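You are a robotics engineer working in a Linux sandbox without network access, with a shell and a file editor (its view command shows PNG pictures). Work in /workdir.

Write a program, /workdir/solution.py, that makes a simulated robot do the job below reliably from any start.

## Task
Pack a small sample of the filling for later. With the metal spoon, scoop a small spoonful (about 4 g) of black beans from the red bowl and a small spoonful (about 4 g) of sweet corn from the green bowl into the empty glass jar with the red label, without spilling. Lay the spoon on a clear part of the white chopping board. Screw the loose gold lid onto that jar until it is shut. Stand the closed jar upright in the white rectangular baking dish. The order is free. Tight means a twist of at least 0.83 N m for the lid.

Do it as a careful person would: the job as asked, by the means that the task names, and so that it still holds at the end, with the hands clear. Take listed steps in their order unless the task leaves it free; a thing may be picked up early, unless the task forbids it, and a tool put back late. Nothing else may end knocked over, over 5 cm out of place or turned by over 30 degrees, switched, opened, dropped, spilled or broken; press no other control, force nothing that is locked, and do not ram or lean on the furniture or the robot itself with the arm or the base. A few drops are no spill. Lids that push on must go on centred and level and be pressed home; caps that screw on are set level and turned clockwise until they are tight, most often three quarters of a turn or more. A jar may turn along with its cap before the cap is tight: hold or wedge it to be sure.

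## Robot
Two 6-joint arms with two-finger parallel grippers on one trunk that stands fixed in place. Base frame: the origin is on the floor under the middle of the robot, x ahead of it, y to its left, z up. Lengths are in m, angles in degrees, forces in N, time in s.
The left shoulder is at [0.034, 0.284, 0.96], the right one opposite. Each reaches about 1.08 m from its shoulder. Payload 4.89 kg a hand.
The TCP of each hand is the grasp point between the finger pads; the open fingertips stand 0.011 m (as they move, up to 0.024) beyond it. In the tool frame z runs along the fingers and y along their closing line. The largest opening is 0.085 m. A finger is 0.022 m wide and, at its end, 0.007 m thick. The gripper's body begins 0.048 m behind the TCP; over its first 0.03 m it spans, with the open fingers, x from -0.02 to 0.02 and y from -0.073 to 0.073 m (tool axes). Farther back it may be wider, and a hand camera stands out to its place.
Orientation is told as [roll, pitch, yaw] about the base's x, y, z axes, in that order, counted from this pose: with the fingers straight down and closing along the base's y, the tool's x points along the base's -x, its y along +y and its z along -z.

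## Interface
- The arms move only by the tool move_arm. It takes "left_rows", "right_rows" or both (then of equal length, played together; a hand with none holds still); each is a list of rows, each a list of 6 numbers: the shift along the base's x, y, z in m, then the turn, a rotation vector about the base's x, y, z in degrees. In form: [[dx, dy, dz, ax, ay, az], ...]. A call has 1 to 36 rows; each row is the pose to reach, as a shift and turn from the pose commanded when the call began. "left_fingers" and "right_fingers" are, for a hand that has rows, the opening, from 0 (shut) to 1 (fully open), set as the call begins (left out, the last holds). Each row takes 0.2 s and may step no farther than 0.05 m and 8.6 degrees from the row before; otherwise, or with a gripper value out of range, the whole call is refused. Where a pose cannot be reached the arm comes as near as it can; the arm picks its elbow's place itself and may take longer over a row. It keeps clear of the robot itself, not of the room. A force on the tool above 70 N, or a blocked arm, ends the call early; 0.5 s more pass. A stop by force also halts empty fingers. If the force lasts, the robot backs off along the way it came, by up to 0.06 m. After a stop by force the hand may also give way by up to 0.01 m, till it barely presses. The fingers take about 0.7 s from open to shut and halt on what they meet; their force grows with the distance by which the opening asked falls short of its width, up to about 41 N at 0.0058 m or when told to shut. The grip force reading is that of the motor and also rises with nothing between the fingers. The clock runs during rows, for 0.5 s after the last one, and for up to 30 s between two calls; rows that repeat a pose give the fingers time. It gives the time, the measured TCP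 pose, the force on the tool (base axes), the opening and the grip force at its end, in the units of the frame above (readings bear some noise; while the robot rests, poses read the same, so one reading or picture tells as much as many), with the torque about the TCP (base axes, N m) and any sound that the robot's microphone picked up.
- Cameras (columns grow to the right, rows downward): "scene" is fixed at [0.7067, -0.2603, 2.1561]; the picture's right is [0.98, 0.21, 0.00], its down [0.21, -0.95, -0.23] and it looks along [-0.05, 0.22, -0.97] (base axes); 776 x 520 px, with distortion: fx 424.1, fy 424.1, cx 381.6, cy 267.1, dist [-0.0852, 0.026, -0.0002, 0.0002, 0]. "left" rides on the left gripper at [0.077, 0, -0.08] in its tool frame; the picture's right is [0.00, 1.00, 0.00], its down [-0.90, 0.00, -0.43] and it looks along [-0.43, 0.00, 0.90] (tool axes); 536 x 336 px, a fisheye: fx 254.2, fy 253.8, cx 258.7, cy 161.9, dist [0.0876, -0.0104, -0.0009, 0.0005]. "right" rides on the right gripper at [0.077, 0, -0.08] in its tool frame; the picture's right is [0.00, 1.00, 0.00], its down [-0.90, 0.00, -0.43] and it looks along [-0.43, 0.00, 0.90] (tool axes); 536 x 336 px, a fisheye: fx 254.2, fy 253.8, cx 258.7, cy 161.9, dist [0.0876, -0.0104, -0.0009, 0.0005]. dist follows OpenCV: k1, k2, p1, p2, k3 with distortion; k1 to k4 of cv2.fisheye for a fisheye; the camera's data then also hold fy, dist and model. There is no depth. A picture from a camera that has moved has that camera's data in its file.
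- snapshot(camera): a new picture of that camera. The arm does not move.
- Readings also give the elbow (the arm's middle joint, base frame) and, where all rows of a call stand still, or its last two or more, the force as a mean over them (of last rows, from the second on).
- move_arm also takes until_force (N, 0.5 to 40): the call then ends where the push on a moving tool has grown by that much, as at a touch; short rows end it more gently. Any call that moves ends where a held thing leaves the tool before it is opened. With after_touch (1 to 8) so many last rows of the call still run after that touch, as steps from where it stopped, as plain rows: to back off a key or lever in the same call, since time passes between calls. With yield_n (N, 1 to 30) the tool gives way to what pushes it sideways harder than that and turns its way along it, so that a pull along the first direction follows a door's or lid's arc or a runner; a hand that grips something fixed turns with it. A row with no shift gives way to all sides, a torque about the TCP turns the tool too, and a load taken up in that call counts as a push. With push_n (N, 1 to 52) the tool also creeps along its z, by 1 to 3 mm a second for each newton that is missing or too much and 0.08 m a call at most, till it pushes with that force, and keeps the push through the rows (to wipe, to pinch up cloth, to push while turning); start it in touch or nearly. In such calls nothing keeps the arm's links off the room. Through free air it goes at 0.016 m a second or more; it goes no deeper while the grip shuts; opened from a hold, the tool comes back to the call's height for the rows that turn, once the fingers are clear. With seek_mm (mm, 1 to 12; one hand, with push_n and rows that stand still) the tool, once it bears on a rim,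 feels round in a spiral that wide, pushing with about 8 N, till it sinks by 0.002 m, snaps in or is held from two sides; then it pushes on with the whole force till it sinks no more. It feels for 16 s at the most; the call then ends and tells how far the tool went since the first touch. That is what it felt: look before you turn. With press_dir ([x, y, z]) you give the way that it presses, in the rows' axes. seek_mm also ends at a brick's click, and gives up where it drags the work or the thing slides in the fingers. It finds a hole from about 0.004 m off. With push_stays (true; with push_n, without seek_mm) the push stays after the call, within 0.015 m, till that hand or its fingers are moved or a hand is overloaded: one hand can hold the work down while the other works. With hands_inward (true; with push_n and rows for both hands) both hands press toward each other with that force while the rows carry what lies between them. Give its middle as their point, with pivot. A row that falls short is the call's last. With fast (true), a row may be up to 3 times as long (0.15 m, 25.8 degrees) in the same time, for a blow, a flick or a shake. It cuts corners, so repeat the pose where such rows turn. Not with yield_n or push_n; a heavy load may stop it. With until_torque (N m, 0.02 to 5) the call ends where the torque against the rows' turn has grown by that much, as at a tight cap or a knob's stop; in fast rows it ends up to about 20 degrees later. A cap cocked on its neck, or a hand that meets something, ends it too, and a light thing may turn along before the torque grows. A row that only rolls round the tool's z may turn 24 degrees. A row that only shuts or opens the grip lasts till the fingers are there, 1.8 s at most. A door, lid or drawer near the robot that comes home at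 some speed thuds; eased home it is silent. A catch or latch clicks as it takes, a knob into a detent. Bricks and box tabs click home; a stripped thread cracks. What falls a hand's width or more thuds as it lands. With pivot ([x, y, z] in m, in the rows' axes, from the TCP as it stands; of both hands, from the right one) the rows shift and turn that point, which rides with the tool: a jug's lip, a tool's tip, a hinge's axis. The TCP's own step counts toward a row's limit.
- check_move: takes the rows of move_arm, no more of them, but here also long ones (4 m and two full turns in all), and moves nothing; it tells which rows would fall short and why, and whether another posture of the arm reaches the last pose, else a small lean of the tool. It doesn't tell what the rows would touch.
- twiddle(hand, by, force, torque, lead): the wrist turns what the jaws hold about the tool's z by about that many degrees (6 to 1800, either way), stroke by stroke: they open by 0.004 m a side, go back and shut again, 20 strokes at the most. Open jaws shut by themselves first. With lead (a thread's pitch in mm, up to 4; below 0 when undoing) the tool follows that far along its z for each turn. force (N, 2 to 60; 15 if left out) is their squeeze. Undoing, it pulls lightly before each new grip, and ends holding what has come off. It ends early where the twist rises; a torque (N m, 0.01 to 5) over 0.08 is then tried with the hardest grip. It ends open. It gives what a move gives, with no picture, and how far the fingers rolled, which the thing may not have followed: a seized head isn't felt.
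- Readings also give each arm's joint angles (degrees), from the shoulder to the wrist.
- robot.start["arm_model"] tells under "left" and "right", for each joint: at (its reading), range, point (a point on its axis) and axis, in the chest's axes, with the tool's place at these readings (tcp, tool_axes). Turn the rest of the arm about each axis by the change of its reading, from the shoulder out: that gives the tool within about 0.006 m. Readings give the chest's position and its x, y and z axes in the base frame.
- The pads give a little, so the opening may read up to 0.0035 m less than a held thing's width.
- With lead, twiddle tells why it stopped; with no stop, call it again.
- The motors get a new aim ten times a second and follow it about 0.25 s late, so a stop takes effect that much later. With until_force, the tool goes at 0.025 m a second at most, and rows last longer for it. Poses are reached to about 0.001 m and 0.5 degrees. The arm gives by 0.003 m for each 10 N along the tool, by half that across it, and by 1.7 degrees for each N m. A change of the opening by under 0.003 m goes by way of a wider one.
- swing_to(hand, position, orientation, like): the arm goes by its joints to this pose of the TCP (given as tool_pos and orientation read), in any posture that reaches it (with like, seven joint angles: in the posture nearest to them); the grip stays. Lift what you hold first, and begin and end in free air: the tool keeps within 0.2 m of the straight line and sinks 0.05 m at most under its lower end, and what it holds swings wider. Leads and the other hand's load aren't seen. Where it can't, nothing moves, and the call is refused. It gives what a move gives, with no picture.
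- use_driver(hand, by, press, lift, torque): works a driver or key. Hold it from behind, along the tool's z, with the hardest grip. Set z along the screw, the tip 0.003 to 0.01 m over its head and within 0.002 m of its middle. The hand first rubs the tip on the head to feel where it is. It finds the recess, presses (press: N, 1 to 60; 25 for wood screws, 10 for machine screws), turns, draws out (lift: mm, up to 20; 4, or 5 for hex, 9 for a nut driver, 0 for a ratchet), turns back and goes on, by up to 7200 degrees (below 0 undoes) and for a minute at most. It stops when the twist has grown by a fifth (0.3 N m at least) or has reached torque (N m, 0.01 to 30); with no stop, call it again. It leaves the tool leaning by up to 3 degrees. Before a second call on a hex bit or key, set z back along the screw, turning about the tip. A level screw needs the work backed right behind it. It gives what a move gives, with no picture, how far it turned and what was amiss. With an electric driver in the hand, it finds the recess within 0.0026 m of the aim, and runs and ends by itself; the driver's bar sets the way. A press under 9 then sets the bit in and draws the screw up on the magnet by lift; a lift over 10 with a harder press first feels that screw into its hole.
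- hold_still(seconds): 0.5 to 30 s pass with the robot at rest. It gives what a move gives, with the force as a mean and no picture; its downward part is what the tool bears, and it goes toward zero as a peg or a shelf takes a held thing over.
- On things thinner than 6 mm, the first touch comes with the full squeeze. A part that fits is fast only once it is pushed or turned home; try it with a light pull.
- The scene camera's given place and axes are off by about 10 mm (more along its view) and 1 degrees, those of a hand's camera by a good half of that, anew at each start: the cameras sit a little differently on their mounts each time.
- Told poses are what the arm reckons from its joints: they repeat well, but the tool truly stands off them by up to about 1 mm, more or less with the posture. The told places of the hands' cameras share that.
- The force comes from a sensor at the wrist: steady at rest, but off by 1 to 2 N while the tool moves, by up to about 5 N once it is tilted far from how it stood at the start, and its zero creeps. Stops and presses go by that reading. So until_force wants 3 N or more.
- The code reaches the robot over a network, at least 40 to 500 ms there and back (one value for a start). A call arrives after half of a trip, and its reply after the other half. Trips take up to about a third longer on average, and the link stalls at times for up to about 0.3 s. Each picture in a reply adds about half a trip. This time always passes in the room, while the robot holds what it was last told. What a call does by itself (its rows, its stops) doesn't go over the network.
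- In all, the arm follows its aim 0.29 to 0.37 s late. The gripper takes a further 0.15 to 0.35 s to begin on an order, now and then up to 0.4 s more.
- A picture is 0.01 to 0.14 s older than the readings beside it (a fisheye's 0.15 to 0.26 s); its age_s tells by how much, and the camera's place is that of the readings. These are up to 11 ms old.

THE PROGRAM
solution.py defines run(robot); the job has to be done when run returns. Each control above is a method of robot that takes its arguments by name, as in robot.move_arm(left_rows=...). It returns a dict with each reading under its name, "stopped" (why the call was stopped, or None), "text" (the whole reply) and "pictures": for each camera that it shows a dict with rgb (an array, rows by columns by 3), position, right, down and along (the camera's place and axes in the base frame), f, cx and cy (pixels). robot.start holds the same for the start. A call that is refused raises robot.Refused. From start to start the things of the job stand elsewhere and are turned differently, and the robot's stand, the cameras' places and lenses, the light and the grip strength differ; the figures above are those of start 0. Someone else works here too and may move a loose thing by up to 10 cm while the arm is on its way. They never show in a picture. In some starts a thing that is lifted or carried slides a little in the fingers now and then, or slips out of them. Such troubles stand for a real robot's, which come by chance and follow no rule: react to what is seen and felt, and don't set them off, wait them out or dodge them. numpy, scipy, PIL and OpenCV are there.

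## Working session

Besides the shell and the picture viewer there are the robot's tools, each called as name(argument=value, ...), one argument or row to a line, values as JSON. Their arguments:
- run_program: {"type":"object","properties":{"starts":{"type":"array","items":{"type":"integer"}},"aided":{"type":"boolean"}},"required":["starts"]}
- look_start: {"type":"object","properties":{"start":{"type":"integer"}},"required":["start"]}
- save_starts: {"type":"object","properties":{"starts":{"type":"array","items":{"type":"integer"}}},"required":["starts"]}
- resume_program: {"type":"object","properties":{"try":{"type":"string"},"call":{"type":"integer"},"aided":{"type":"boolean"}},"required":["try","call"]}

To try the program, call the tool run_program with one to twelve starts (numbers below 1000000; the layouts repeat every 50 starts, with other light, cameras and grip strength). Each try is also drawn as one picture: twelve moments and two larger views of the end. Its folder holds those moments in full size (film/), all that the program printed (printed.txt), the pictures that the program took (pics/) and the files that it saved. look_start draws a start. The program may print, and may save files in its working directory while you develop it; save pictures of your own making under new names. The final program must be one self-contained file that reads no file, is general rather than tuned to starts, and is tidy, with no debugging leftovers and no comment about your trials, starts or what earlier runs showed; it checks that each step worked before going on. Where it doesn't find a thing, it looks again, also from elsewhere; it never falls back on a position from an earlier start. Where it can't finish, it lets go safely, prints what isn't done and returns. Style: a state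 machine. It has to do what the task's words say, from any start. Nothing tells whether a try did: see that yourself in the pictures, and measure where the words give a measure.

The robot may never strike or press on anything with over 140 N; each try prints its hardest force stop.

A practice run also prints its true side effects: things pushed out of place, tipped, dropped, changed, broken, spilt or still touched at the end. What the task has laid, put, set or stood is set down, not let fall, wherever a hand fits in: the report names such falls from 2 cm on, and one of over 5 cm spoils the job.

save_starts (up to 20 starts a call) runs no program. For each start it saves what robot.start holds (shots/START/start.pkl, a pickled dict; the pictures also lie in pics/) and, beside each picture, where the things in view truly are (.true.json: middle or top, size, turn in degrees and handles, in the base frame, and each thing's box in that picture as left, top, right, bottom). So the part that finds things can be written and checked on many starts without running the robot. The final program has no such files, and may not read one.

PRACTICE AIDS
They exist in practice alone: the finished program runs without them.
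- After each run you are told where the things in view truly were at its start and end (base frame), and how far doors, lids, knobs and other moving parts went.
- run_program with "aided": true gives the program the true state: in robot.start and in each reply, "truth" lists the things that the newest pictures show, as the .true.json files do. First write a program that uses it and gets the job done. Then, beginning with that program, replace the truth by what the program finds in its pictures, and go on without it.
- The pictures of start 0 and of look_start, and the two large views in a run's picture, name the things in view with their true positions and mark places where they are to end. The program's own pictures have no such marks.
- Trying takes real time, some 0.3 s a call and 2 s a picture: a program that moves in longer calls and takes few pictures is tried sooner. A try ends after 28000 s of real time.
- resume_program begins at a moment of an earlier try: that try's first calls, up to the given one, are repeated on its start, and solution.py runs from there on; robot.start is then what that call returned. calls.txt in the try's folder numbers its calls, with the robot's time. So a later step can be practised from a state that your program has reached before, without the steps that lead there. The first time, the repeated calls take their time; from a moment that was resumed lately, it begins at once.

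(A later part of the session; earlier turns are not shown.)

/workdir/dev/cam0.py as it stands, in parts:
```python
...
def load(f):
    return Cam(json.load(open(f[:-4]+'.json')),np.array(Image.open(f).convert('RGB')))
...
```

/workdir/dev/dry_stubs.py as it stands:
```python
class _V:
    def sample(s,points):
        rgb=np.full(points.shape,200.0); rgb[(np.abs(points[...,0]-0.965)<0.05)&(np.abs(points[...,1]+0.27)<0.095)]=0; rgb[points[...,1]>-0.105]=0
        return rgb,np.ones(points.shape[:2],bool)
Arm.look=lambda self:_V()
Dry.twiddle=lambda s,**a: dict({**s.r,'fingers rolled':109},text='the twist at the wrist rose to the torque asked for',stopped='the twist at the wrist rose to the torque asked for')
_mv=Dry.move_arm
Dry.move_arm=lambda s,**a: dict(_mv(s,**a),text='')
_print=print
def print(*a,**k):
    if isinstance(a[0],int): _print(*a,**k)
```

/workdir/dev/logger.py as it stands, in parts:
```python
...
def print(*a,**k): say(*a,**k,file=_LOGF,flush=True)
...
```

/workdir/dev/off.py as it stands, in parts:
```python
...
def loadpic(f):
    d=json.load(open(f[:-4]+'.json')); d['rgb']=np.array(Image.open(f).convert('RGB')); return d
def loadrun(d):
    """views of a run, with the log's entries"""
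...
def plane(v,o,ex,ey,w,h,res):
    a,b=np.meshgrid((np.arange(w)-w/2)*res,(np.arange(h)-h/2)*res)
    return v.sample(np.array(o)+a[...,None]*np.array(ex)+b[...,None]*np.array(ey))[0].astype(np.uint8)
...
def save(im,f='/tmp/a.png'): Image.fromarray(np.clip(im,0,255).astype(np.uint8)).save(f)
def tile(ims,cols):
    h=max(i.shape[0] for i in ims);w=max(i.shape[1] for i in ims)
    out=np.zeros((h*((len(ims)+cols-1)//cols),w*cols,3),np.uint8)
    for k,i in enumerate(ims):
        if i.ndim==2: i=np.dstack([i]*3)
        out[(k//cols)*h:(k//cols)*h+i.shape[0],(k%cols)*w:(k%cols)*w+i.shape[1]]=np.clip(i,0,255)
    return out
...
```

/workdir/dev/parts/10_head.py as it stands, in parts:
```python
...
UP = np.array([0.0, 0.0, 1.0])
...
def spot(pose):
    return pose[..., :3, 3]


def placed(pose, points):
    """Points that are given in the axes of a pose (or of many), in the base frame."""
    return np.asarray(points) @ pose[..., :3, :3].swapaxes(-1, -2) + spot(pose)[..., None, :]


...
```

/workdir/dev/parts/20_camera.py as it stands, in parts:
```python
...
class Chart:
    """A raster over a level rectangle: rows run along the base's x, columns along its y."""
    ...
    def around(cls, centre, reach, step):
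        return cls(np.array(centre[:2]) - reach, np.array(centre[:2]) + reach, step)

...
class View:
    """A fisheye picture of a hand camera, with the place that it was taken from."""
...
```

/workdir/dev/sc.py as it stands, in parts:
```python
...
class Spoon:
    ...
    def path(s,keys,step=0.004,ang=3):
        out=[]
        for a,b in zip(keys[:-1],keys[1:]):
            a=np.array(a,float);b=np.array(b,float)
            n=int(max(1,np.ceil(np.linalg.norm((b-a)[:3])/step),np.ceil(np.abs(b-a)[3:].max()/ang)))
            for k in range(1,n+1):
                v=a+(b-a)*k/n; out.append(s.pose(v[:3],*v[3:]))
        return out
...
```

```bash
cd /workdir; cat dev/dry.py; echo ------; tail -32 runs/021_start55/trace.txt | cut -c1-330; echo -----; cat runs/022_start55/log.txt | tail -40 | cut -c1-250
```

```text
import sys; sys.path.insert(0,'/workdir/dev')
exec(open('/workdir/dev/off.py').read())
import traceback
JOB=[]; TAG=['']; EXPERIMENT={'black':[0.003],'yellow':[0.008]}
class Dry(FakeRobot):
    def move_arm(s,**a):
        if 'until_force' in a and s.state in('hold_jar','set_lid','carry_jar','lay_spoon'): 
            r=FakeRobot.move_arm(s,**a); s.stops(a); r=dict(s.r,stopped='as much as was asked')
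        else: r=FakeRobot.move_arm(s,**a); r['stopped']=None
        for n in('left','right'):
            if a.get(n+'_fingers')==0: r[n+'_finger_gap']=s.r[n+'_finger_gap']={'pick_spoon':0.0076,'fetch_spoon':0.0076,'pass_spoon':0.012,'pick_lid':0.061,'set_lid':0.061,'tighten':0.061,'hold_jar':0.075,'grip_jar':0.075}.get(s.state,0)
        return r
    def stops(s,a):
        for n in('left','right'):
            if n+'_rows' in a and s.state!='lay_spoon': s.r[n+'_tool_pos']=s.r[n+'_tool_pos']+0.008*UP
        return True
def dry(k,rng=None,verbose=False):
    rb=Dry(k); job=Job(rb); T=true_things(k); job.room.counter=0.91; JOB[:]=[job]; SEEN[0]=0
    if rng is not None:
        for _ in range(100):
            n=rng.choice(['jar','lid','spoon','beans','corn']); P=shifted(T[n],heading(rng.uniform(0,360))*rng.uniform(0.04,0.1))
            if P[0,3]>0.45 and all(apart(spot(P),spot(T[m]))>(0.13 if m not in('board','dish') else 0.2) for m in T if m!=n): T[n]=P; break
    for n,p in T.items(): getattr(job.room,n).rest=p@frame((-0.02*(n=='board'),0,0))
    job.locate=lambda *a,**k: True; job.refit=lambda *a:None
    state=job.survey; out=[]
    while state:
        rb.state=state.__name__; r0=rb.rows; t=time.time()
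        try: state=state()
        except Trouble as e: out.append(f'FAIL {rb.state}: {e}'); break
        out.append(f'{rb.state[:9]} {rb.rows-r0}'+(f'({time.time()-t:.0f}s)' if time.time()-t>2.5 else ''))
        if len(out)>30: break
    print(k,' | '.join(out),flush=True); return job
Arm.look=lambda self:None; Arm.view_of=lambda *a:None
close_up=lambda jar,view:(np.zeros(3),np.eye(3),1.0)
SEEN=[0]
def load_on(p,v,f):
    if JOB[0].link.robot.state=='pour':
        SEEN[0]+=1
        if SEEN[0]%2==0: return 0
    return 560 if f=='black' else 660
calibrate=lambda *a:({'left':0,'right':0},0.91,np.array([(x,y,0.91) for x in np.arange(0.5,0.8,0.02) for y in np.arange(-0.5,0.6,0.02)]))
if os.path.exists('/workdir/dev/dry_stubs.py'): exec(open('/workdir/dev/dry_stubs.py').read())
if __name__=='__main__':
    seed=int(os.environ.get('SEED',0))
    for k in map(int,sys.argv[1:]): dry(k,np.random.default_rng(seed*100+k) if seed else None)
------
-----
  rolled 80.0 3 gaps 0.0733 0.0736
  270 stop [twiddle] the twist at the wrist rose to the torque asked for L [0.6975 0.0422 0.9981] [-1.6  0.6  0.7] R [0.7027 0.0416 1.0796] [-0.5  0.1 -0.1]
== grip_jar t=281 call=109
  286 locate dish True views [0] best 1.14 rest 1.14 1.14 0.69 [0.9303 0.1788] 100 err [-0.7  0.8]
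  294 own view 1 0.70 off [0. 2. 0.] true off [0.2 0.7]
  296 own view 2 0.69 off [0.  0.  1.5] true off [ 0.2 -1.3]
== carry_jar t=303 call=119
  306 SHORT left miss [-2. -0.  6.] at [0.6946, 0.0435, 1.0511] [0.0, -55.5, 9.8] q [30.2, 27.5, 0.0, 97.2, 172.8, 122.0, 25.4] ["left joints allow a turn about the tool's z of: [200.0, -150.0]"]
carry_jar: the jar has left the left hand
== recover t=306 call=120
  308 SHORT left miss [ 1.  0. -6.] at [0.6959, 0.0437, 1.0455] [0.6, -55.0, 9.3] q [30.1, 27.9, 0.0, 97.2, 172.5, 121.9, 25.4] ["left joints allow a turn about the tool's z of: [200.0, -150.0]"]
  314 locate jar True views [3] best 1.05 rest 1.05 0.71 0.71 [0.7403 0.0535] 0 err [-0.7  2.5]
== grip_jar t=314 call=124
  318 locate dish True views [4] best 1.14 rest 1.14 1.14 0.72 [0.9305 0.1791] 100 err [-0.5  1.1]
  326 own view 5 0.75 off [ 0. -1.  0.] true off [ 1.2 -2.3]
  329 own view 6 0.72 off [0.  0.  1.5] true off [ 1.2 -1.3]
== carry_jar t=336 call=134
  337 held jar off [ 1.8 -0.5  0.9] tilt 0 gap 0.0752
[0.7337 0.0534 1.0461] 0.0752 [-1.1 -0.8 -2.2] [0.12 0.11 0.08]
  340 held jar off [ 1.1 -0.5  0.1] tilt 0 gap 0.0752
[0.7344 0.0533 1.0709] 0.0752 [-1.4 -0.7 -2.5] [0.1  0.06 0.06]
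  342 held jar off [ 1.6 -0.3  0.2] tilt 0 gap 0.0752
[0.7459 0.0611 1.0828] 0.0752 [-1.4 -0.5 -2.5] [0.11 0.05 0.04]
  344 held jar off [ 1.6 -1.1 -0.3] tilt 0 gap 0.0749
[0.767  0.0767 1.0833] 0.0749 [-1.6 -0.8 -2.1] [0.11 0.1  0.07]
  346 held jar off [ 1.6 -1.  -0.3] tilt 0 gap 0.0749
[0.787  0.0914 1.0843] 0.0749 [-1.6 -1.3 -2.1] [0.16 0.08 0.13]
  349 held jar off [ 1.6 -1.4 -0.4] tilt 0 gap 0.0749
[0.8069 0.1057 1.0863] 0.0749 [-1.5 -0.8 -2.2] [0.11 0.08 0.08]
  351 held jar off [ 1.7 -1.1 -0.5] tilt 0 gap 0.0749
[0.8278 0.1202 1.0875] 0.0749 [-1.6 -0.9 -1.8] [0.11 0.13 0.09]
  354 held jar off [ 1.9 -0.7  0.4] tilt 0 gap 0.0749
[0.8474 0.1346 1.0885] 0.0749 [-1.2 -0.8 -2.2] [0.11 0.12 0.06]
  356 held jar off [ 1.3 -1.1 -0.3] tilt 1 gap 0.0749
[0.8683 0.1489 1.0903] 0.0749 [-1.8 -0.7 -2.2] [0.08 0.07 0.05]
  358 held jar off [ 1.7 -1.8 -0.6] tilt 0 gap 0.0749
[0.8876 0.1644 1.0915] 0.0749 [-1.3 -0.5 -1.9] [0.08 0.14 0.03]
  360 held jar off [ 2.3 -1.1 -1. ] tilt 0 gap 0.0749
[0.9041 0.1744 1.093 ] 0.0749 [-1.7 -0.7 -2.1] [0.08 0.09 0.04]
end t=360tail: cannot open 'runs/021_start55/trace.txt' for reading: No such file or directory
```

```bash
cd /workdir; tail -30 runs/021_start55/log.txt | cut -c1-330; echo; ls runs/021_start55 runs/022_start55; cat runs/022_start55/trace.txt | sed -n 10,24p | cut -c1-300; tail -30 runs/021_start55/calls.txt | cut -c1-250
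```

```text
  371 SHORT left miss [-1.  0. 21.] at [0.9041, 0.171, 1.0533] [-1.0, -52.7, 1.0] q [9.8, 39.4, 0.0, 76.0, 167.7, 97.6, 6.6] ["left joints allow a turn about the tool's z of: [180.0, -170.0]"]
carry_jar: the left arm fell short of its goal
== recover t=371 call=153
  374 SHORT left miss [  2.  -0. -21.] at [0.9057, 0.1707, 1.0722] [0.4, -55.1, -0.3] q [10.0, 38.8, 0.0, 75.7, 169.2, 98.4, 5.6] ["left joints allow a turn about the tool's z of: [180.0, -170.0]"]
== carry_jar t=374 call=154
  377 locate dish True views [49] best 1.02 rest 1.02 1.02 0.65 [0.9304 0.1742] 99 err [-0.6 -3.8]
  381 SHORT left miss [-2.  0. 21.] at [0.9039, 0.1706, 1.0532] [-1.5, -52.5, 1.2] q [9.6, 39.3, 0.0, 76.1, 167.6, 97.0, 6.6] ["left joints allow a turn about the tool's z of: [180.0, -170.0]"]
carry_jar: the left arm fell short of its goal
== recover t=381 call=158
  383 SHORT left miss [  1.  -0. -21.] at [0.9054, 0.1705, 1.0719] [-0.1, -55.2, -0.2] q [9.9, 38.7, 0.0, 75.9, 169.4, 97.8, 5.5] ["left joints allow a turn about the tool's z of: [180.0, -170.0]"]
== carry_jar t=383 call=159
  385 stop [move_arm] stopped in row 3 (left hand): the held thing left the tool; the comman L [0.9047 0.1709 1.0924] [-1.3 -0.5  0.1] R [ 0.8233 -0.0139  1.1552] [-0.7  2.7  1. ]
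carry_jar: the jar has left the left hand
== recover t=385 call=160
  393 locate jar False views [50] best 0.56 rest 0.56 0.54 0.49 
  396 locate jar False views [50, 51] best 0.48 rest 0.47 0.36 0.24 
  399 locate jar False views [51, 52] best 0.46 rest 0.45 0.33 0.24 
  412 locate jar False views [52, 53] best 0.42 rest 0.41 0.27 0.19 
  454 locate jar False views [60, 61] best 0.40 rest 0.40 0.33 0.31 
  495 locate jar False views [68, 69] best 0.40 rest 0.39 0.35 0.29 
  533 locate jar False views [76, 77] best 0.53 rest 0.53 0.37 0.36 
recover: the jar is nowhere to be seen
== recover t=533 call=219
== grip_jar t=533 call=219
  538 locate dish True views [78] best 1.12 rest 0.64 0.64 0.62 [0.93  0.178] 100 err [-1. -0.]
  547 own view 79 0.17 off [ 15.  -12.    1.5] true off [-13.6  61.6]
grip_jar: the jar is not in front of the hand
== give_up t=547 call=224
Not done: jar in the dish
end t=547

runs/021_start55:
calls.txt
film
film.png
log.pkl
log.txt
pics
printed.txt
solution.py

runs/022_start55:
calls.txt
film
film.png
log.pkl
log.txt
pics
printed.txt
solution.py
trace.txt
103 254.0 tighten right 14 row [ 0.0001 -0.0016 -0.     -0.157   0.1573 90.0999] {} -> [0.7043, 0.0387, 1.0786] [0.0, 0.3, -0.4] F [-0.1, -0.1, 0.4] [0.02, -0.01, 0.01] gap 0.0851 0.1 
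104 270.5 tighten right 0 row [0] {'hand': 'right', 'by': 720, 'force': 40, 'torque': 1.05, 'lead': 3} -> [0.7027, 0.0416, 1.0796] [-0.3, 0.2, -88.8] F [-0.5, 0.1, -0.1] [-0.03, -0.09, 0.01] gap 0.0736 0.1 the twist at the wrist rose to the torque asked for
105 271.9 tighten right 1 row [0. 0. 0. 0. 0. 0.] {'right_fingers': 1.0} -> [0.7027, 0.0416, 1.0795] [-0.3, 0.2, -88.8] F [-0.4, 0.0, 0.1] [-0.02, -0.06, 0.01] gap 0.0851 0.0 
106 273.4 tighten right 4 row [ 0.0002 -0.0001  0.04    0.      0.      0.    ] {} -> [0.7031, 0.0407, 1.1197] [-0.3, 0.2, -88.8] F [-0.5, 0.3, -0.6] [-0.05, -0.06, -0.02] gap 0.0851 0.0 
107 277.4 tighten right 16 row [-0.313  -0.5207  0.1198  0.      0.      0.    ] {} -> [0.3898, -0.4797, 1.2395] [-0.3, 0.4, -88.8] F [0.2, 0.4, 0.3] [-0.07, 0.04, -0.01] gap 0.0851 0.0 
108 278.8 tighten left 1 row [0. 0. 0. 0. 0. 0.] {'left_fingers': 1.0} -> [0.6974, 0.0422, 0.9982] [-0.2, -70.1, 10.1] F [-1.8, -0.2, 0.6] [0.03, 0.21, -0.07] gap 0.0851 0.1 
109 280.7 tighten left 6 row [-0.0787 -0.0137  0.0289 -0.      0.     -0.    ] {} -> [0.6191, 0.0284, 1.0276] [-0.2, -70.1, 10.1] F [-1.3, 0.3, 0.1] [0.05, 0.17, -0.14] gap 0.0851 0.1 
110 286.1 grip_jar left 23 row [   0.2134    0.3188    0.0933 -117.567    54.9845   65.0144] {} -> [0.8323, 0.3477, 1.1211] [-0.1, 46.6, 119.7] F [-0.8, -0.9, 0.1] [0.16, -0.02, 0.08] gap 0.0851 0.1 
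112 288.6 grip_jar right 3 row [-0.0001  0.      0.      0.     -0.     -0.    ] {} -> [0.3902, -0.48, 1.2395] [-0.4, 0.3, -88.8] F [-0.5, 0.5, 0.0] [-0.08, -0.08, -0.01] gap 0.0851 0.0 
113 293.6 grip_jar left 21 row [ -0.2051  -0.3186  -0.0665 103.4584 -48.4003 -76.1106] {'left_fingers': 1.0} -> [0.6263, 0.0291, 1.0546] [-0.6, -54.6, 10.6] F [-1.6, 0.0, 0.6] [0.01, 0.12, -0.06] gap 0.0851 0.0 
115 296.3 grip_jar left 5 row [ 0.0247  0.0062 -0.0171  0.4118 -0.3317 -0.1097] {} -> [0.6515, 0.0343, 1.0372] [-0.3, -55.2, 10.4] F [-1.8, 0.0, 0.6] [0.01, 0.1, -0.07] gap 0.0851 0.1 
117 299.3 grip_jar left 7 row [ 0.0439  0.0088 -0.0312  0.1335  0.2272 -0.154 ] {} -> [0.6957, 0.0437, 1.0057] [-0.1, -55.0, 9.9] F [-1.7, -0.1, 0.9] [0.01, 0.15, -0.04] gap 0.0851 0.1 
118 301.5 grip_jar left 1 row [0. 0. 0. 0. 0. 0.] {'left_fingers': 0.0} -> [0.6956, 0.0433, 1.0058] [0.3, -55.1, 9.5] F [-1.7, -0.9, 0.7] [0.01, 0.16, -0.05] gap 0.0733 45.1 
119 303.0 grip_jar left 4 row [ 0.     0.     0.015 -0.    -0.     0.   ] {} -> [0.6962, 0.0436, 1.0206] [0.3, -55.1, 9.5] F [-1.3, -0.1, -2.6] [0.05, 0.07, -0.07] gap 0.0733 45.2 
120 306.1 carry_jar left 4 row [ 0.     0.     0.025 -0.    -0.     0.   ] {} -> [0.6946, 0.0435, 1.0511] [0.0, -55.5, 9.8] F [-5.0, 0.2, 11.1] [0.13, 0.14, -0.17] gap 0.0413 34.8 
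195 475.2 s snapshot
196 477.2 s move_arm
197 477.9 s snapshot
198 480.0 s move_arm
199 480.7 s snapshot
200 487.4 s move_arm
201 488.1 s snapshot
202 494.9 s move_arm
203 495.6 s snapshot
204 499.9 s move_arm
205 500.6 s snapshot
206 503.7 s move_arm
207 504.5 s snapshot
208 508.1 s move_arm
209 508.9 s snapshot
210 512.5 s move_arm
211 513.2 s snapshot
212 515.3 s move_arm
213 516.0 s snapshot
214 518.1 s move_arm
215 518.9 s snapshot
216 525.6 s move_arm
217 526.3 s snapshot
218 533.0 s move_arm
219 533.7 s snapshot
220 537.7 s move_arm
221 538.4 s snapshot
222 541.1 s move_arm
223 546.7 s move_arm
224 547.4 s snapshot
```

```bash
cd /workdir; grep -n "carry_jar" runs/021_start55/log.txt | head -3; sed -n '/== grip_jar/,$p' runs/021_start55/log.txt | head -32 | cut -c1-300; grep -n "stop \[" runs/0*/log.txt | grep -v "asked" | cut -c1-260 | head -20; cat runs/022_start55/printed.txt
```

```text
78:== carry_jar t=302 call=119
81:carry_jar: the left arm fell short of its goal
84:== carry_jar t=317 call=124
== grip_jar t=280 call=109
  285 locate dish True views [39] best 1.14 rest 1.14 1.14 0.70 [0.9305 0.1791] 100 err [-0.5  1.1]
  292 own view 40 0.70 off [0. 2. 0.] true off [1.6 0.6]
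  295 own view 41 0.67 off [0.  0.  1.5] true off [ 1.7 -1.4]
== carry_jar t=302 call=119
  311 locate dish True views [42] best 1.03 rest 1.03 1.03 0.60 [0.9313 0.1737] 100 err [ 0.3 -4.3]
  314 SHORT left miss [-2. -0. 19.] at [0.9022, 0.1752, 1.0518] [-1.2, -52.8, 0.8] q [9.3, 39.0, 0.0, 77.0, 168.5, 96.8, 6.1] ["left joints allow a turn about the tool's z of: [180.0, -170.0]"]
carry_jar: the left arm fell short of its goal
== recover t=314 call=123
  317 SHORT left miss [  3.  -0. -19.] at [0.9048, 0.1749, 1.0724] [0.6, -55.2, -0.4] q [9.7, 38.5, 0.0, 76.3, 169.5, 98.3, 5.4] ["left joints allow a turn about the tool's z of: [180.0, -170.0]"]
== carry_jar t=317 call=124
  320 locate dish True views [43] best 0.98 rest 0.98 0.98 0.59 [0.9297 0.1742] 100 err [-1.3 -3.8]
  324 SHORT left miss [-1.  0. 19.] at [0.9036, 0.1706, 1.0514] [-1.6, -52.4, 1.0] q [9.6, 39.3, 0.0, 76.3, 167.7, 96.8, 6.5] ["left joints allow a turn about the tool's z of: [180.0, -170.0]"]
carry_jar: the left arm fell short of its goal
== recover t=324 call=128
  327 SHORT left miss [  2.   0. -19.] at [0.9059, 0.1707, 1.0727] [-0.1, -55.1, -0.3] q [9.8, 38.7, 0.0, 75.8, 169.2, 97.7, 5.5] ["left joints allow a turn about the tool's z of: [180.0, -170.0]"]
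== carry_jar t=327 call=129
  330 locate dish True views [44] best 0.94 rest 0.94 0.94 0.58 [0.9294 0.1732] 100 err [-1.6 -4.8]
  334 SHORT left miss [-3. -0. 19.] at [0.9009, 0.1706, 1.0512] [-0.8, -52.4, 0.9] q [9.9, 39.1, 0.0, 76.6, 167.7, 97.7, 6.6] ["left joints allow a turn about the tool's z of: [180.0, -170.0]"]
carry_jar: the left arm fell short of its goal
== recover t=334 call=133
  336 SHORT left miss [  3.  -0. -19.] at [0.9039, 0.1702, 1.0724] [0.5, -55.1, -0.3] q [10.1, 38.6, 0.0, 76.0, 169.2, 98.6, 5.7] ["left joints allow a turn about the tool's z of: [180.0, -170.0]"]
== carry_jar t=336 call=134
  339 locate dish True views [45] best 0.93 rest 0.93 0.93 0.58 [0.9291 0.1734] 100 err [-1.9 -4.6]
  343 SHORT left miss [-2.  0. 20.] at [0.901, 0.1695, 1.052] [-1.2, -52.7, 0.9] q [9.8, 39.1, 0.0, 76.7, 168.1, 97.3, 6.5] ["left joints allow a turn about the tool's z of: [180.0, -170.0]"]
carry_jar: the left arm fell short of its goal
== recover t=343 call=138
  345 SHORT left miss [  2.  -0. -20.] at [0.9034, 0.1693, 1.072] [0.1, -55.1, -0.2] q [10.1, 38.5, 0.0, 76.1, 169.4, 98.2, 5.7] ["left joints allow a turn about the tool's z of: [180.0, -170.0]"]
== carry_jar t=345 call=139
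  349 locate dish True views [46] best 1.00 rest 1.00 1.00 0.61 [0.9298 0.1736] 100 err [-1.2 -4.4]
  352 SHORT left miss [-2. -0. 20.] at [0.9008, 0.1696, 1.0523] [-1.3, -52.8, 1.2] q [9.8, 39.1, 0.0, 76.8, 168.2, 97.4, 6.7] ["left joints allow a turn about the tool's z of: [180.0, -170.0]"]
carry_jar: the left arm fell short of its goal
runs/015_start52/log.txt:11:  59 stop [move_arm] stopped in row 11 (left hand): the force on the tool changed by as muc L [0.6371 0.2976 0.9339] [0.  0.3 1.3] R [ 0.6202 -0.2401  1.17  ] [-0.8  1.3  1.4]
runs/015_start52/log.txt:12:  69 stop [move_arm] stopped in row 11 (right hand): the force on the tool changed by as mu L [0.6366 0.2965 1.0402] [ 0.1  0.3 -0.1] R [ 0.6379 -0.3026  0.9339] [0.2 0.1 0.6]
runs/015_start53/log.txt:11:  62 stop [move_arm] stopped in row 11 (left hand): the force on the tool changed by as muc L [0.6368 0.2969 0.9337] [ 1.  -1.3  0.8] R [ 0.6202 -0.2398  1.17  ] [ 1.3 -0.2  0.3]
runs/015_start53/log.txt:12:  72 stop [move_arm] stopped in row 11 (right hand): the force on the tool changed by as mu L [0.6372 0.2975 1.0402] [ 0.5 -0.3  0.5] R [ 0.6366 -0.3031  0.9337] [0.1 0.2 1.2]
runs/016_start50/log.txt:31:  162 stop [move_arm] stopped in row 5 (right hand): the force on the tool changed by as muc L [0.5763 0.03   1.002 ] [ 0.8  1.5 -0.5] R [0.5699 0.0222 1.0899] [-0.2  0.6  1.4]
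runs/016_start50/log.txt:33:  168 stop [move_arm] stopped in row 1 (right hand): it sank and bears again, or is held fro L [0.5766 0.0303 1.002 ] [ 0.7  1.5 -0.9] R [0.5674 0.0205 1.0823] [0.1 0.  0.5]
runs/016_start50/log.txt:66:  251 stop [move_arm] stopped in row 10 (left hand): the force on the tool changed by as muc L [0.9139 0.1697 1.0126] [-0.3  1.8 -0.1] R [ 0.3897 -0.4801  1.2391] [-0.8 -0.6 -1. ]
runs/017_start57/log.txt:32:  174 stop [move_arm] stopped in row 5 (right hand): the force on the tool changed by as muc L [ 0.5386 -0.1888  0.9995] [ 0.4 -0.1  1.2] R [ 0.6012 -0.2978  0.9463] [-1.6  0.2  0.7]
runs/017_start57/log.txt:39:  196 stop [move_arm] stopped in row 4 (right hand): the force on the tool changed by as muc L [ 0.5386 -0.1888  0.9995] [0.3 0.5 0.9] R [ 0.6014 -0.2987  0.9476] [-0.9  0.5 -0.2]
runs/017_start57/log.txt:45:  212 stop [move_arm] stopped in row 5 (right hand): the force on the tool changed by as muc L [ 0.5387 -0.1888  0.9995] [0.3 0.1 1.1] R [ 0.599  -0.3017  0.945 ] [-0.6  0.2 -0.7]
runs/017_start57/log.txt:52:  233 stop [move_arm] stopped in row 5 (right hand): the force on the tool changed by as muc L [ 0.5386 -0.1888  0.9994] [0.5 0.6 1.1] R [ 0.6011 -0.2983  0.9455] [-0.8  0.5  0.3]
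runs/017_start57/log.txt:59:  255 stop [move_arm] stopped in row 5 (right hand): the force on the tool changed by as muc L [ 0.5386 -0.1888  0.9994] [-0.1 -0.1  1.3] R [ 0.6014 -0.2983  0.9458] [-1.   0.   0.2]
runs/017_start58/log.txt:29:  161 stop [move_arm] stopped in row 6 (right hand): the force on the tool changed by as muc L [ 0.4348 -0.1388  0.9983] [-2.5  2.  -1.1] R [ 0.4389 -0.1395  1.0887] [ 0.3 -0.1  1.1]
runs/017_start58/log.txt:31:  168 stop [move_arm] stopped in row 1 (right hand): it sank and bears again, or is held fro L [ 0.4347 -0.1388  0.9983] [-3.3  1.7 -1. ] R [ 0.4394 -0.1424  1.0807] [0.6 0.5 1.7]
runs/017_start58/log.txt:48:  257 stop [move_arm] stopped in row 8 (left hand): the force on the tool changed by as much L [0.8497 0.196  1.0181] [-1.1 -1.7 -0.1] R [0.8589 0.0036 1.1543] [-3.   0.9  0.5]
runs/017_start60/log.txt:24:  177 stop [move_arm] stopped in row 11 (left hand): the force on the tool changed by as muc L [0.6016 0.1442 0.9986] [-0.7 -2.1  3.1] R [ 0.8567 -0.329   1.0248] [ 2.5 -2.2  0.5]
runs/017_start60/log.txt:30:  206 stop [move_arm] stopped in row 7 (right hand): the force on the tool changed by as muc L [0.6016 0.1442 0.9986] [-0.6 -2.   2. ] R [0.5993 0.1409 1.0904] [0.8 0.3 0.8]
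runs/017_start60/log.txt:32:  210 stop [move_arm] stopped in row 1 (right hand): it sank and bears again, or is held fro L [0.6013 0.1442 0.9985] [-1.5 -2.2  1.9] R [0.5999 0.1397 1.0827] [0.8 0.3 1.9]
runs/017_start60/log.txt:49:  304 stop [move_arm] stopped in row 11 (left hand): the force on the tool changed by as muc L [0.927  0.2253 1.0138] [ 2.1 -1.4  0.5] R [0.8401 0.0243 1.1544] [ 3.1 -1.8 -0.5]
runs/021_start54/log.txt:63:  236 stop [move_arm] stopped in row 6 (right hand): the force on the tool changed by as muc L [0.579  0.0883 0.9981] [-0.2  1.  -2.2] R [0.5786 0.0842 1.0891] [0.  0.6 0.7]
['beans in the jar', 'corn in the jar', 'lid tight', 'spoon on the board']
```

View /workdir/runs/021_start55/film.png

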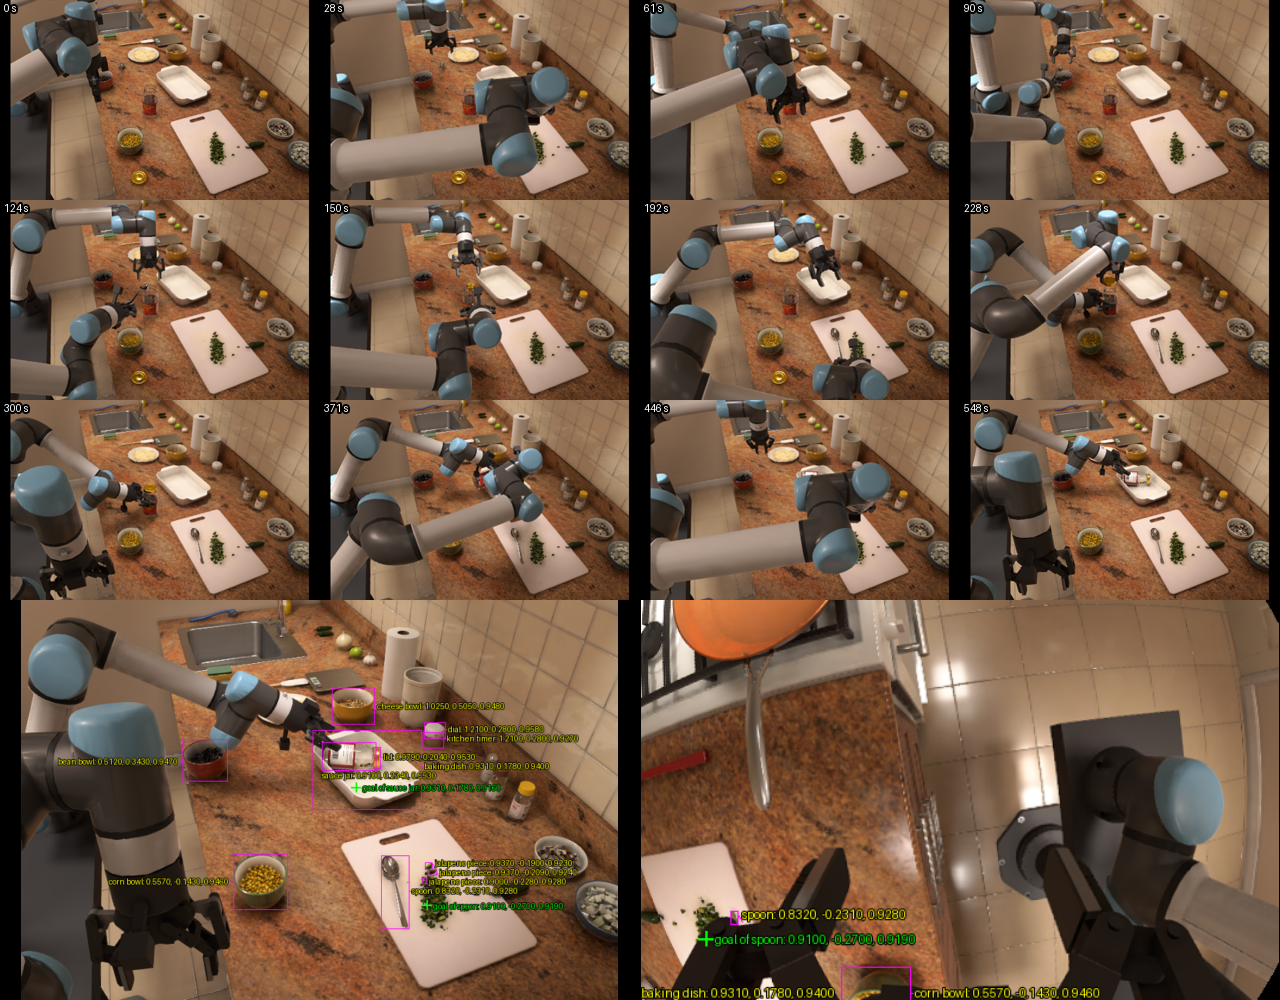

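```bash
cd /workdir; cat > /tmp/t50.py <<'E'
import sys; sys.path.insert(0,'/workdir/dev')
exec(open('/workdir/dev/off.py').read())
vs,log=loadrun('runs/021_start55')
ims=[]
for v in vs:
    if v.tag=='carry_jar':
        t=[x for x in v.log['truth'] or [] if x['name'] in('sauce jar','lid')]
        print(v.file,v.hand,round(v.log['t']),v.log['left']['gap'],spot(v.log['left']['pose']),[(x['name'],x.get('centre'),x.get('tilt')) for x in t])
        ims.append(v.rgb)
v2,log=loadrun('runs/022_start55')
ims=[ims[0],ims[-1]]+[v.rgb for v in v2 if v.tag=='carry_jar'][:1]+[v.rgb for v in v2 if v.tag=='recover'][:1]
save(tile(ims,2))
E
python3 /tmp/t50.py 2>&1 | grep -v "no picture"
```

```text
runs/021_start55/pics/151_right.png right 311 0.0592 [0.9038 0.176  1.0923] [('sauce jar', [0.852, 0.168, 1.03], 57), ('lid', [0.915, 0.175, 1.072], 57)]
runs/021_start55/pics/157_right.png right 320 0.0589 [0.9043 0.1698 1.0923] [('sauce jar', [0.853, 0.164, 1.03], 57), ('lid', [0.916, 0.169, 1.071], 57)]
runs/021_start55/pics/162_right.png right 330 0.0579 [0.9032 0.171  1.0923] [('sauce jar', [0.851, 0.166, 1.029], 58), ('lid', [0.915, 0.171, 1.069], 58)]
runs/021_start55/pics/168_right.png right 339 0.0576 [0.9029 0.1698 1.0931] [('sauce jar', [0.852, 0.167, 1.029], 58), ('lid', [0.916, 0.169, 1.069], 58)]
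runs/021_start55/pics/173_right.png right 349 0.0568 [0.9028 0.1695 1.0932] [('sauce jar', [0.852, 0.168, 1.029], 59), ('lid', [0.916, 0.169, 1.068], 59)]
runs/021_start55/pics/179_right.png right 359 0.0563 [0.9037 0.1694 1.0931] [('sauce jar', [0.853, 0.168, 1.028], 60), ('lid', [0.918, 0.169, 1.067], 60)]
runs/021_start55/pics/184_right.png right 368 0.0557 [0.9047 0.1703 1.0928] [('sauce jar', [0.854, 0.168, 1.028], 60), ('lid', [0.92, 0.17, 1.065], 60)]
runs/021_start55/pics/190_right.png right 377 0.0552 [0.905  0.1706 1.0929] [('sauce jar', [0.854, 0.17, 1.028], 61), ('lid', [0.92, 0.17, 1.064], 61)]
```

View /tmp/a.png

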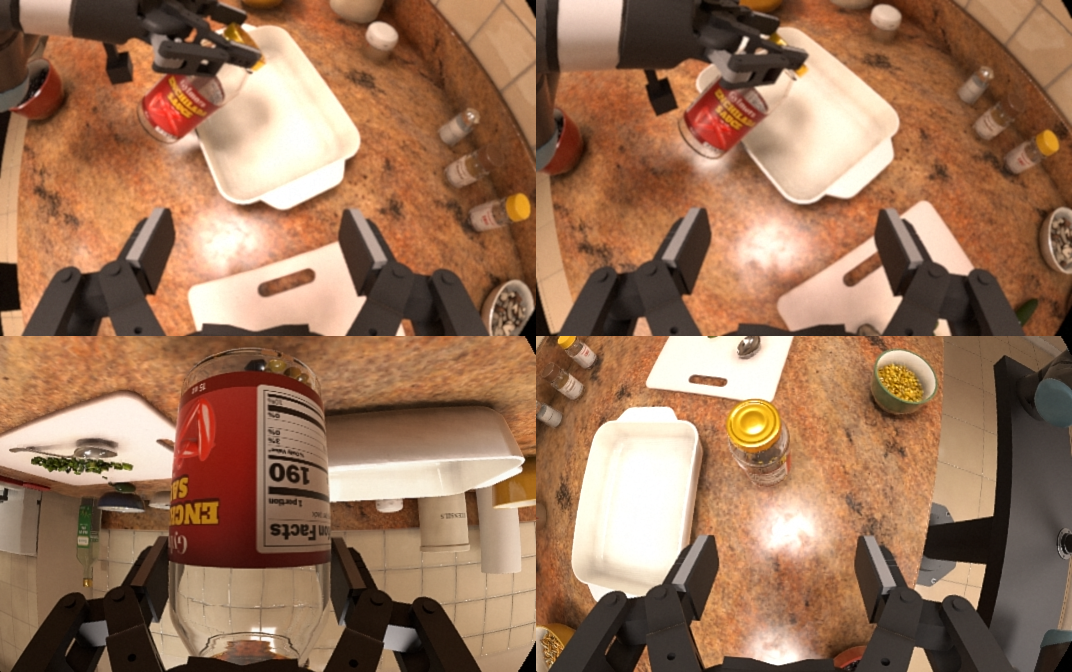

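```bash
cd /workdir; grep -H "has left\|left the tool\|not squarely\|nowhere" runs/0*/log.txt runs/0*/printed.txt | cut -c1-200 | head -20; echo; cat dev/x_cheap.py dev/x_lid.py; echo; for d in runs/01[3-9]* runs/02*; do echo $d $(grep -c "" $d/calls.txt) $(tail -1 $d/printed.txt | cut -c1-120); done
```

```text
runs/017_start57/log.txt:pick_spoon: the spoon is not squarely between the fingers
runs/021_start55/log.txt:  385 stop [move_arm] stopped in row 3 (left hand): the held thing left the tool; the comman L [0.9047 0.1709 1.0924] [-1.3 -0.5  0.1] R [ 0.8233 -0.0139  1.1552] [-0.7  2.7  
runs/021_start55/log.txt:carry_jar: the jar has left the left hand
runs/021_start55/log.txt:recover: the jar is nowhere to be seen
runs/022_start55/log.txt:carry_jar: the jar has left the left hand
runs/003_start12/printed.txt:[17.4] left  real 1.6 cmd [0.5301 0.5814 1.0557] pos [0.5302, 0.5811, 0.9425] ori [0.2, 44.9, 108.2] F [0.1, 0.9, 0.4] mF None T [-0.03, 0.03, -0.05] gap 0.0 gf 37.3 q [-5
runs/004_start17/printed.txt:[12.4] L  real 3.7 pos [0.555, 0.4161, 1.1836] err [  0.    0.1 -16.4] F [0.0, -0.4, 0.2] T [0.07, 0.01, 0.0] gap 0.0 q [-15, -2, 0, 86, 84, 90, 100] stopped in row 5 (lef
runs/005_start15/printed.txt:[9.7] L  real 3.0 pos [0.5413, 0.5291, 0.9444] err [ 3.000e-01  1.000e-01 -2.556e+02] F [0.2, 0.5, 0.5] T [-0.07, 0.02, -0.01] gap 0.0 q [-29, 5, 0, 115, 120, 90, -102] st

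_survey=Job.survey
def survey(self):
    _survey(self); self.done|=set(STEPS[:2]); self.to_scoop=[]
    return self.next_step()
Job.survey=survey
_survey=Job.survey
def survey(self):
    _survey(self); self.done|=set(STEPS[:3]); self.to_scoop=[]
    return self.next_step()
Job.survey=survey

runs/013_start51 29 done 39.6
runs/013_start54 29 done 39.8
runs/013_start55 29 done 42.4
runs/013_start57 29 done 45.7
runs/013_start58 29 done 48.2
runs/013_start60 29 done 50.5
runs/013_start62 29 done 38.1
runs/013_start66 29 done 41.7
runs/013_start68 29 done 43.3
runs/013_start69 29 done 42.1
runs/014_start50 93 end t=246
runs/014_start51 93 end t=252
runs/015_start52 110
runs/015_start53 26
runs/016_start50 108 ['beans in the jar', 'corn in the jar', 'jar in the dish', 'lid tight', 'spoon on the board']
runs/016_start60 74 ['beans in the jar', 'corn in the jar', 'spoon on the board']
runs/017_start57 118 ['beans in the jar', 'corn in the jar', 'spoon on the board']
runs/017_start58 100 ['beans in the jar', 'corn in the jar', 'jar in the dish', 'lid tight', 'spoon on the board']
runs/017_start60 107 ['beans in the jar', 'corn in the jar', 'jar in the dish', 'lid tight', 'spoon on the board']
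runs/017_start63 102 ['beans in the jar', 'corn in the jar', 'spoon on the board']
runs/018_start63 64 {'stopped': None, 'every row is in reach': ''}
runs/019_start0 701 0.00020836318577812944
runs/020_start51 39 []
runs/020_start52 41 []
runs/021_start54 145 ['beans in the jar', 'corn in the jar', 'jar in the dish', 'lid tight', 'spoon on the board']
runs/021_start55 224 ['beans in the jar', 'corn in the jar', 'lid tight', 'spoon on the board']
runs/021_start57 134 ['beans in the jar', 'corn in the jar', 'jar in the dish', 'lid tight', 'spoon on the board']
runs/021_start63 129 ['beans in the jar', 'corn in the jar', 'jar in the dish', 'lid tight', 'spoon on the board']
runs/022_start55 156 ['beans in the jar', 'corn in the jar', 'lid tight', 'spoon on the board']
```

```bash
cd /workdir; cat > /tmp/t51.py <<'E'
import sys; sys.path.insert(0,'/workdir/dev')
exec(open('/workdir/dev/off.py').read())
out=[]
for d in ['runs/021_start54','runs/021_start55','runs/021_start57','runs/021_start63','runs/015_start52']:
    vs,log=loadrun(d)
    for v in vs:
        if v.tag=='in jar': out.append((d,v.file,v.log))
pickle.dump(out,open('/tmp/injar.pkl','wb')); print(len(out))
ims=[]
for d,f,l in out:
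    v=View(loadpic(f),l['hand'],l['err'],l['balls'])
    ims.append(plane(v,spot(l['belief']['jar'])+0.008*UP,(1,0,0),(0,-1,0),280,280,0.00035))
save(tile(ims[0::2]+ims[1::2],5))
E
python3 /tmp/t51.py 2>&1 | grep -v "no picture"
```

```text
10
```

View /tmp/a.png

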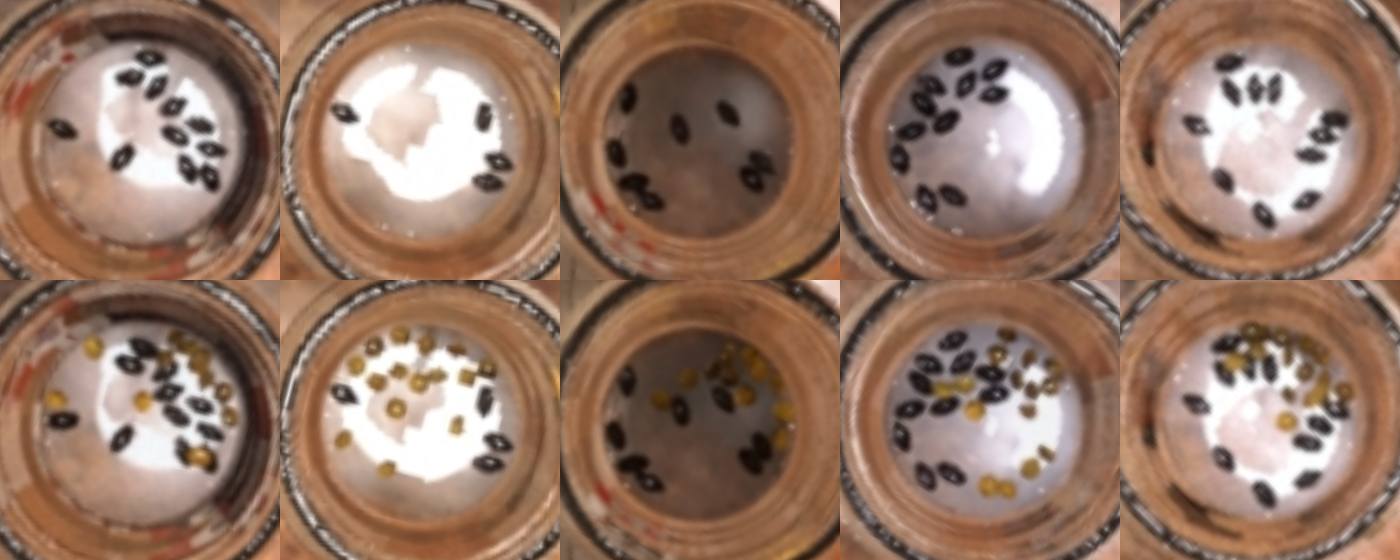

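```bash
cd /workdir; cat > /tmp/t52.py <<'E'
import sys; sys.path.insert(0,'/workdir/dev')
exec(open('/workdir/dev/off.py').read())
def disk(n): return cv2.getStructuringElement(cv2.MORPH_ELLIPSE,(n,n))
def floor_mask(jar_pose,view,filling):
    chart = Chart.around((0,0),0.04,0.0005)
    points = chart.points(0.008)
    inside = np.linalg.norm(points[...,:2],axis=2) < 0.034
    red,green,blue = np.moveaxis(np.log(view.sample(placed(jar_pose,points))[0]+6),2,0)
    if filling=='black':
        ground=np.minimum(cv2.morphologyEx(red,cv2.MORPH_CLOSE,disk(31)),np.median(red[inside]))
        covered = red < ground-0.42
    else:
        y=(green-blue)-0.6*(red-green)
        covered = y > np.percentile(y[inside],35)+0.3
    covered=ndimage.binary_opening(ndimage.binary_closing(covered,disk(5))&inside,disk(7))
    return chart,covered
ims=[]
for k,(d,f,l) in enumerate(pickle.load(open('/tmp/injar.pkl','rb'))):
    v=View(loadpic(f),l['hand'],l['err'],l['balls']); P=l['belief']['jar']
    ch,m=floor_mask(P,v,'yellow' if k%2 else 'black')
    im=cv2.resize(v.sample(placed(P,ch.points(0.008)))[0].astype(np.uint8),None,fx=1.7,fy=1.7)
    cs,_=cv2.findContours(cv2.resize(m.astype(np.uint8),None,fx=1.7,fy=1.7),cv2.RETR_LIST,cv2.CHAIN_APPROX_NONE); cv2.drawContours(im,cs,-1,(0,255,255),1)
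    print(d,k%2,m.sum()/4, floor_mask(P,v,'black' if k%2 else 'yellow')[1].sum()/4); ims.append(im)
save(tile(ims[0::2]+ims[1::2],5))
E
python3 /tmp/t52.py 2>&1
```

```text
runs/021_start54 0 446.75 0.0
runs/021_start54 1 170.5 465.0
runs/021_start55 0 169.25 0.0
runs/021_start55 1 116.5 166.25
runs/021_start57 0 371.25 0.0
runs/021_start57 1 287.5 365.0
runs/021_start63 0 627.5 0.0
runs/021_start63 1 160.5 617.5
runs/015_start52 0 380.0 0.0
runs/015_start52 1 162.0 556.75
```

View /tmp/a.png

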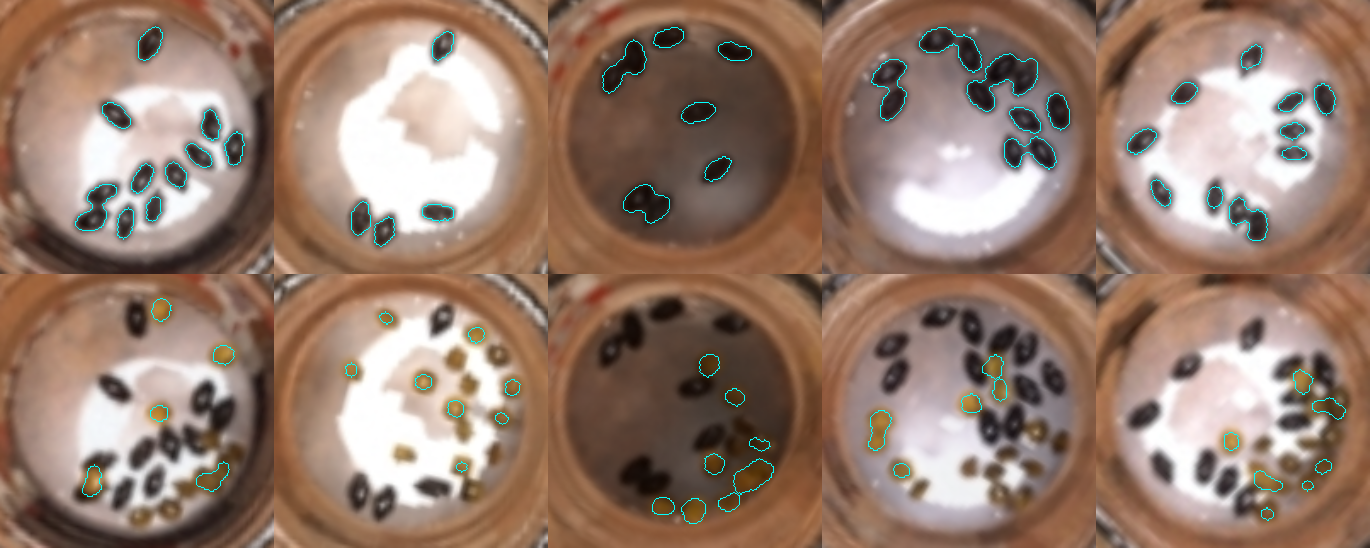

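```bash
cd /workdir; cat > /tmp/t52.py <<'E'
import sys; sys.path.insert(0,'/workdir/dev')
exec(open('/workdir/dev/off.py').read())
def disk(n): return cv2.getStructuringElement(cv2.MORPH_ELLIPSE,(n,n))
def floor_mask(jar_pose,view,filling):
    chart = Chart.around((0,0),0.04,0.0005)
    points = chart.points(0.008)
    inside = np.linalg.norm(points[...,:2],axis=2) < 0.034
    red,green,blue = np.moveaxis(np.log(view.sample(placed(jar_pose,points))[0]+6),2,0)
    if filling=='black':
        ground=cv2.morphologyEx(red,cv2.MORPH_CLOSE,disk(31))
        covered = red < np.minimum(ground-0.42,np.median(red[inside])-0.25)
    else:
        y=(green-blue)-0.5*(red-green)
        covered = y > np.percentile(y[inside],35)+0.15
    covered=ndimage.binary_opening(ndimage.binary_closing(covered,disk(5))&inside,disk(7))
    return chart,covered
ims=[]
for k,(d,f,l) in enumerate(pickle.load(open('/tmp/injar.pkl','rb'))):
    v=View(loadpic(f),l['hand'],l['err'],l['balls']); P=l['belief']['jar']
    ch,m=floor_mask(P,v,'yellow' if k%2 else 'black')
    im=cv2.resize(v.sample(placed(P,ch.points(0.008)))[0].astype(np.uint8),None,fx=1.7,fy=1.7)
    cs,_=cv2.findContours(cv2.resize(m.astype(np.uint8),None,fx=1.7,fy=1.7),cv2.RETR_LIST,cv2.CHAIN_APPROX_NONE); cv2.drawContours(im,cs,-1,(0,255,255),1)
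    print(d,k%2,m.sum()/4, floor_mask(P,v,'black' if k%2 else 'yellow')[1].sum()/4); ims.append(im)
save(tile(ims[0::2]+ims[1::2],5))
E
python3 /tmp/t52.py 2>&1
```

```text
runs/021_start54 0 512.25 0.0
runs/021_start54 1 368.0 574.5
runs/021_start55 0 179.25 0.0
runs/021_start55 1 380.0 184.25
runs/021_start57 0 397.25 0.0
runs/021_start57 1 580.25 412.0
runs/021_start63 0 635.25 0.0
runs/021_start63 1 357.0 684.25
runs/015_start52 0 448.0 0.0
runs/015_start52 1 432.75 656.5
```

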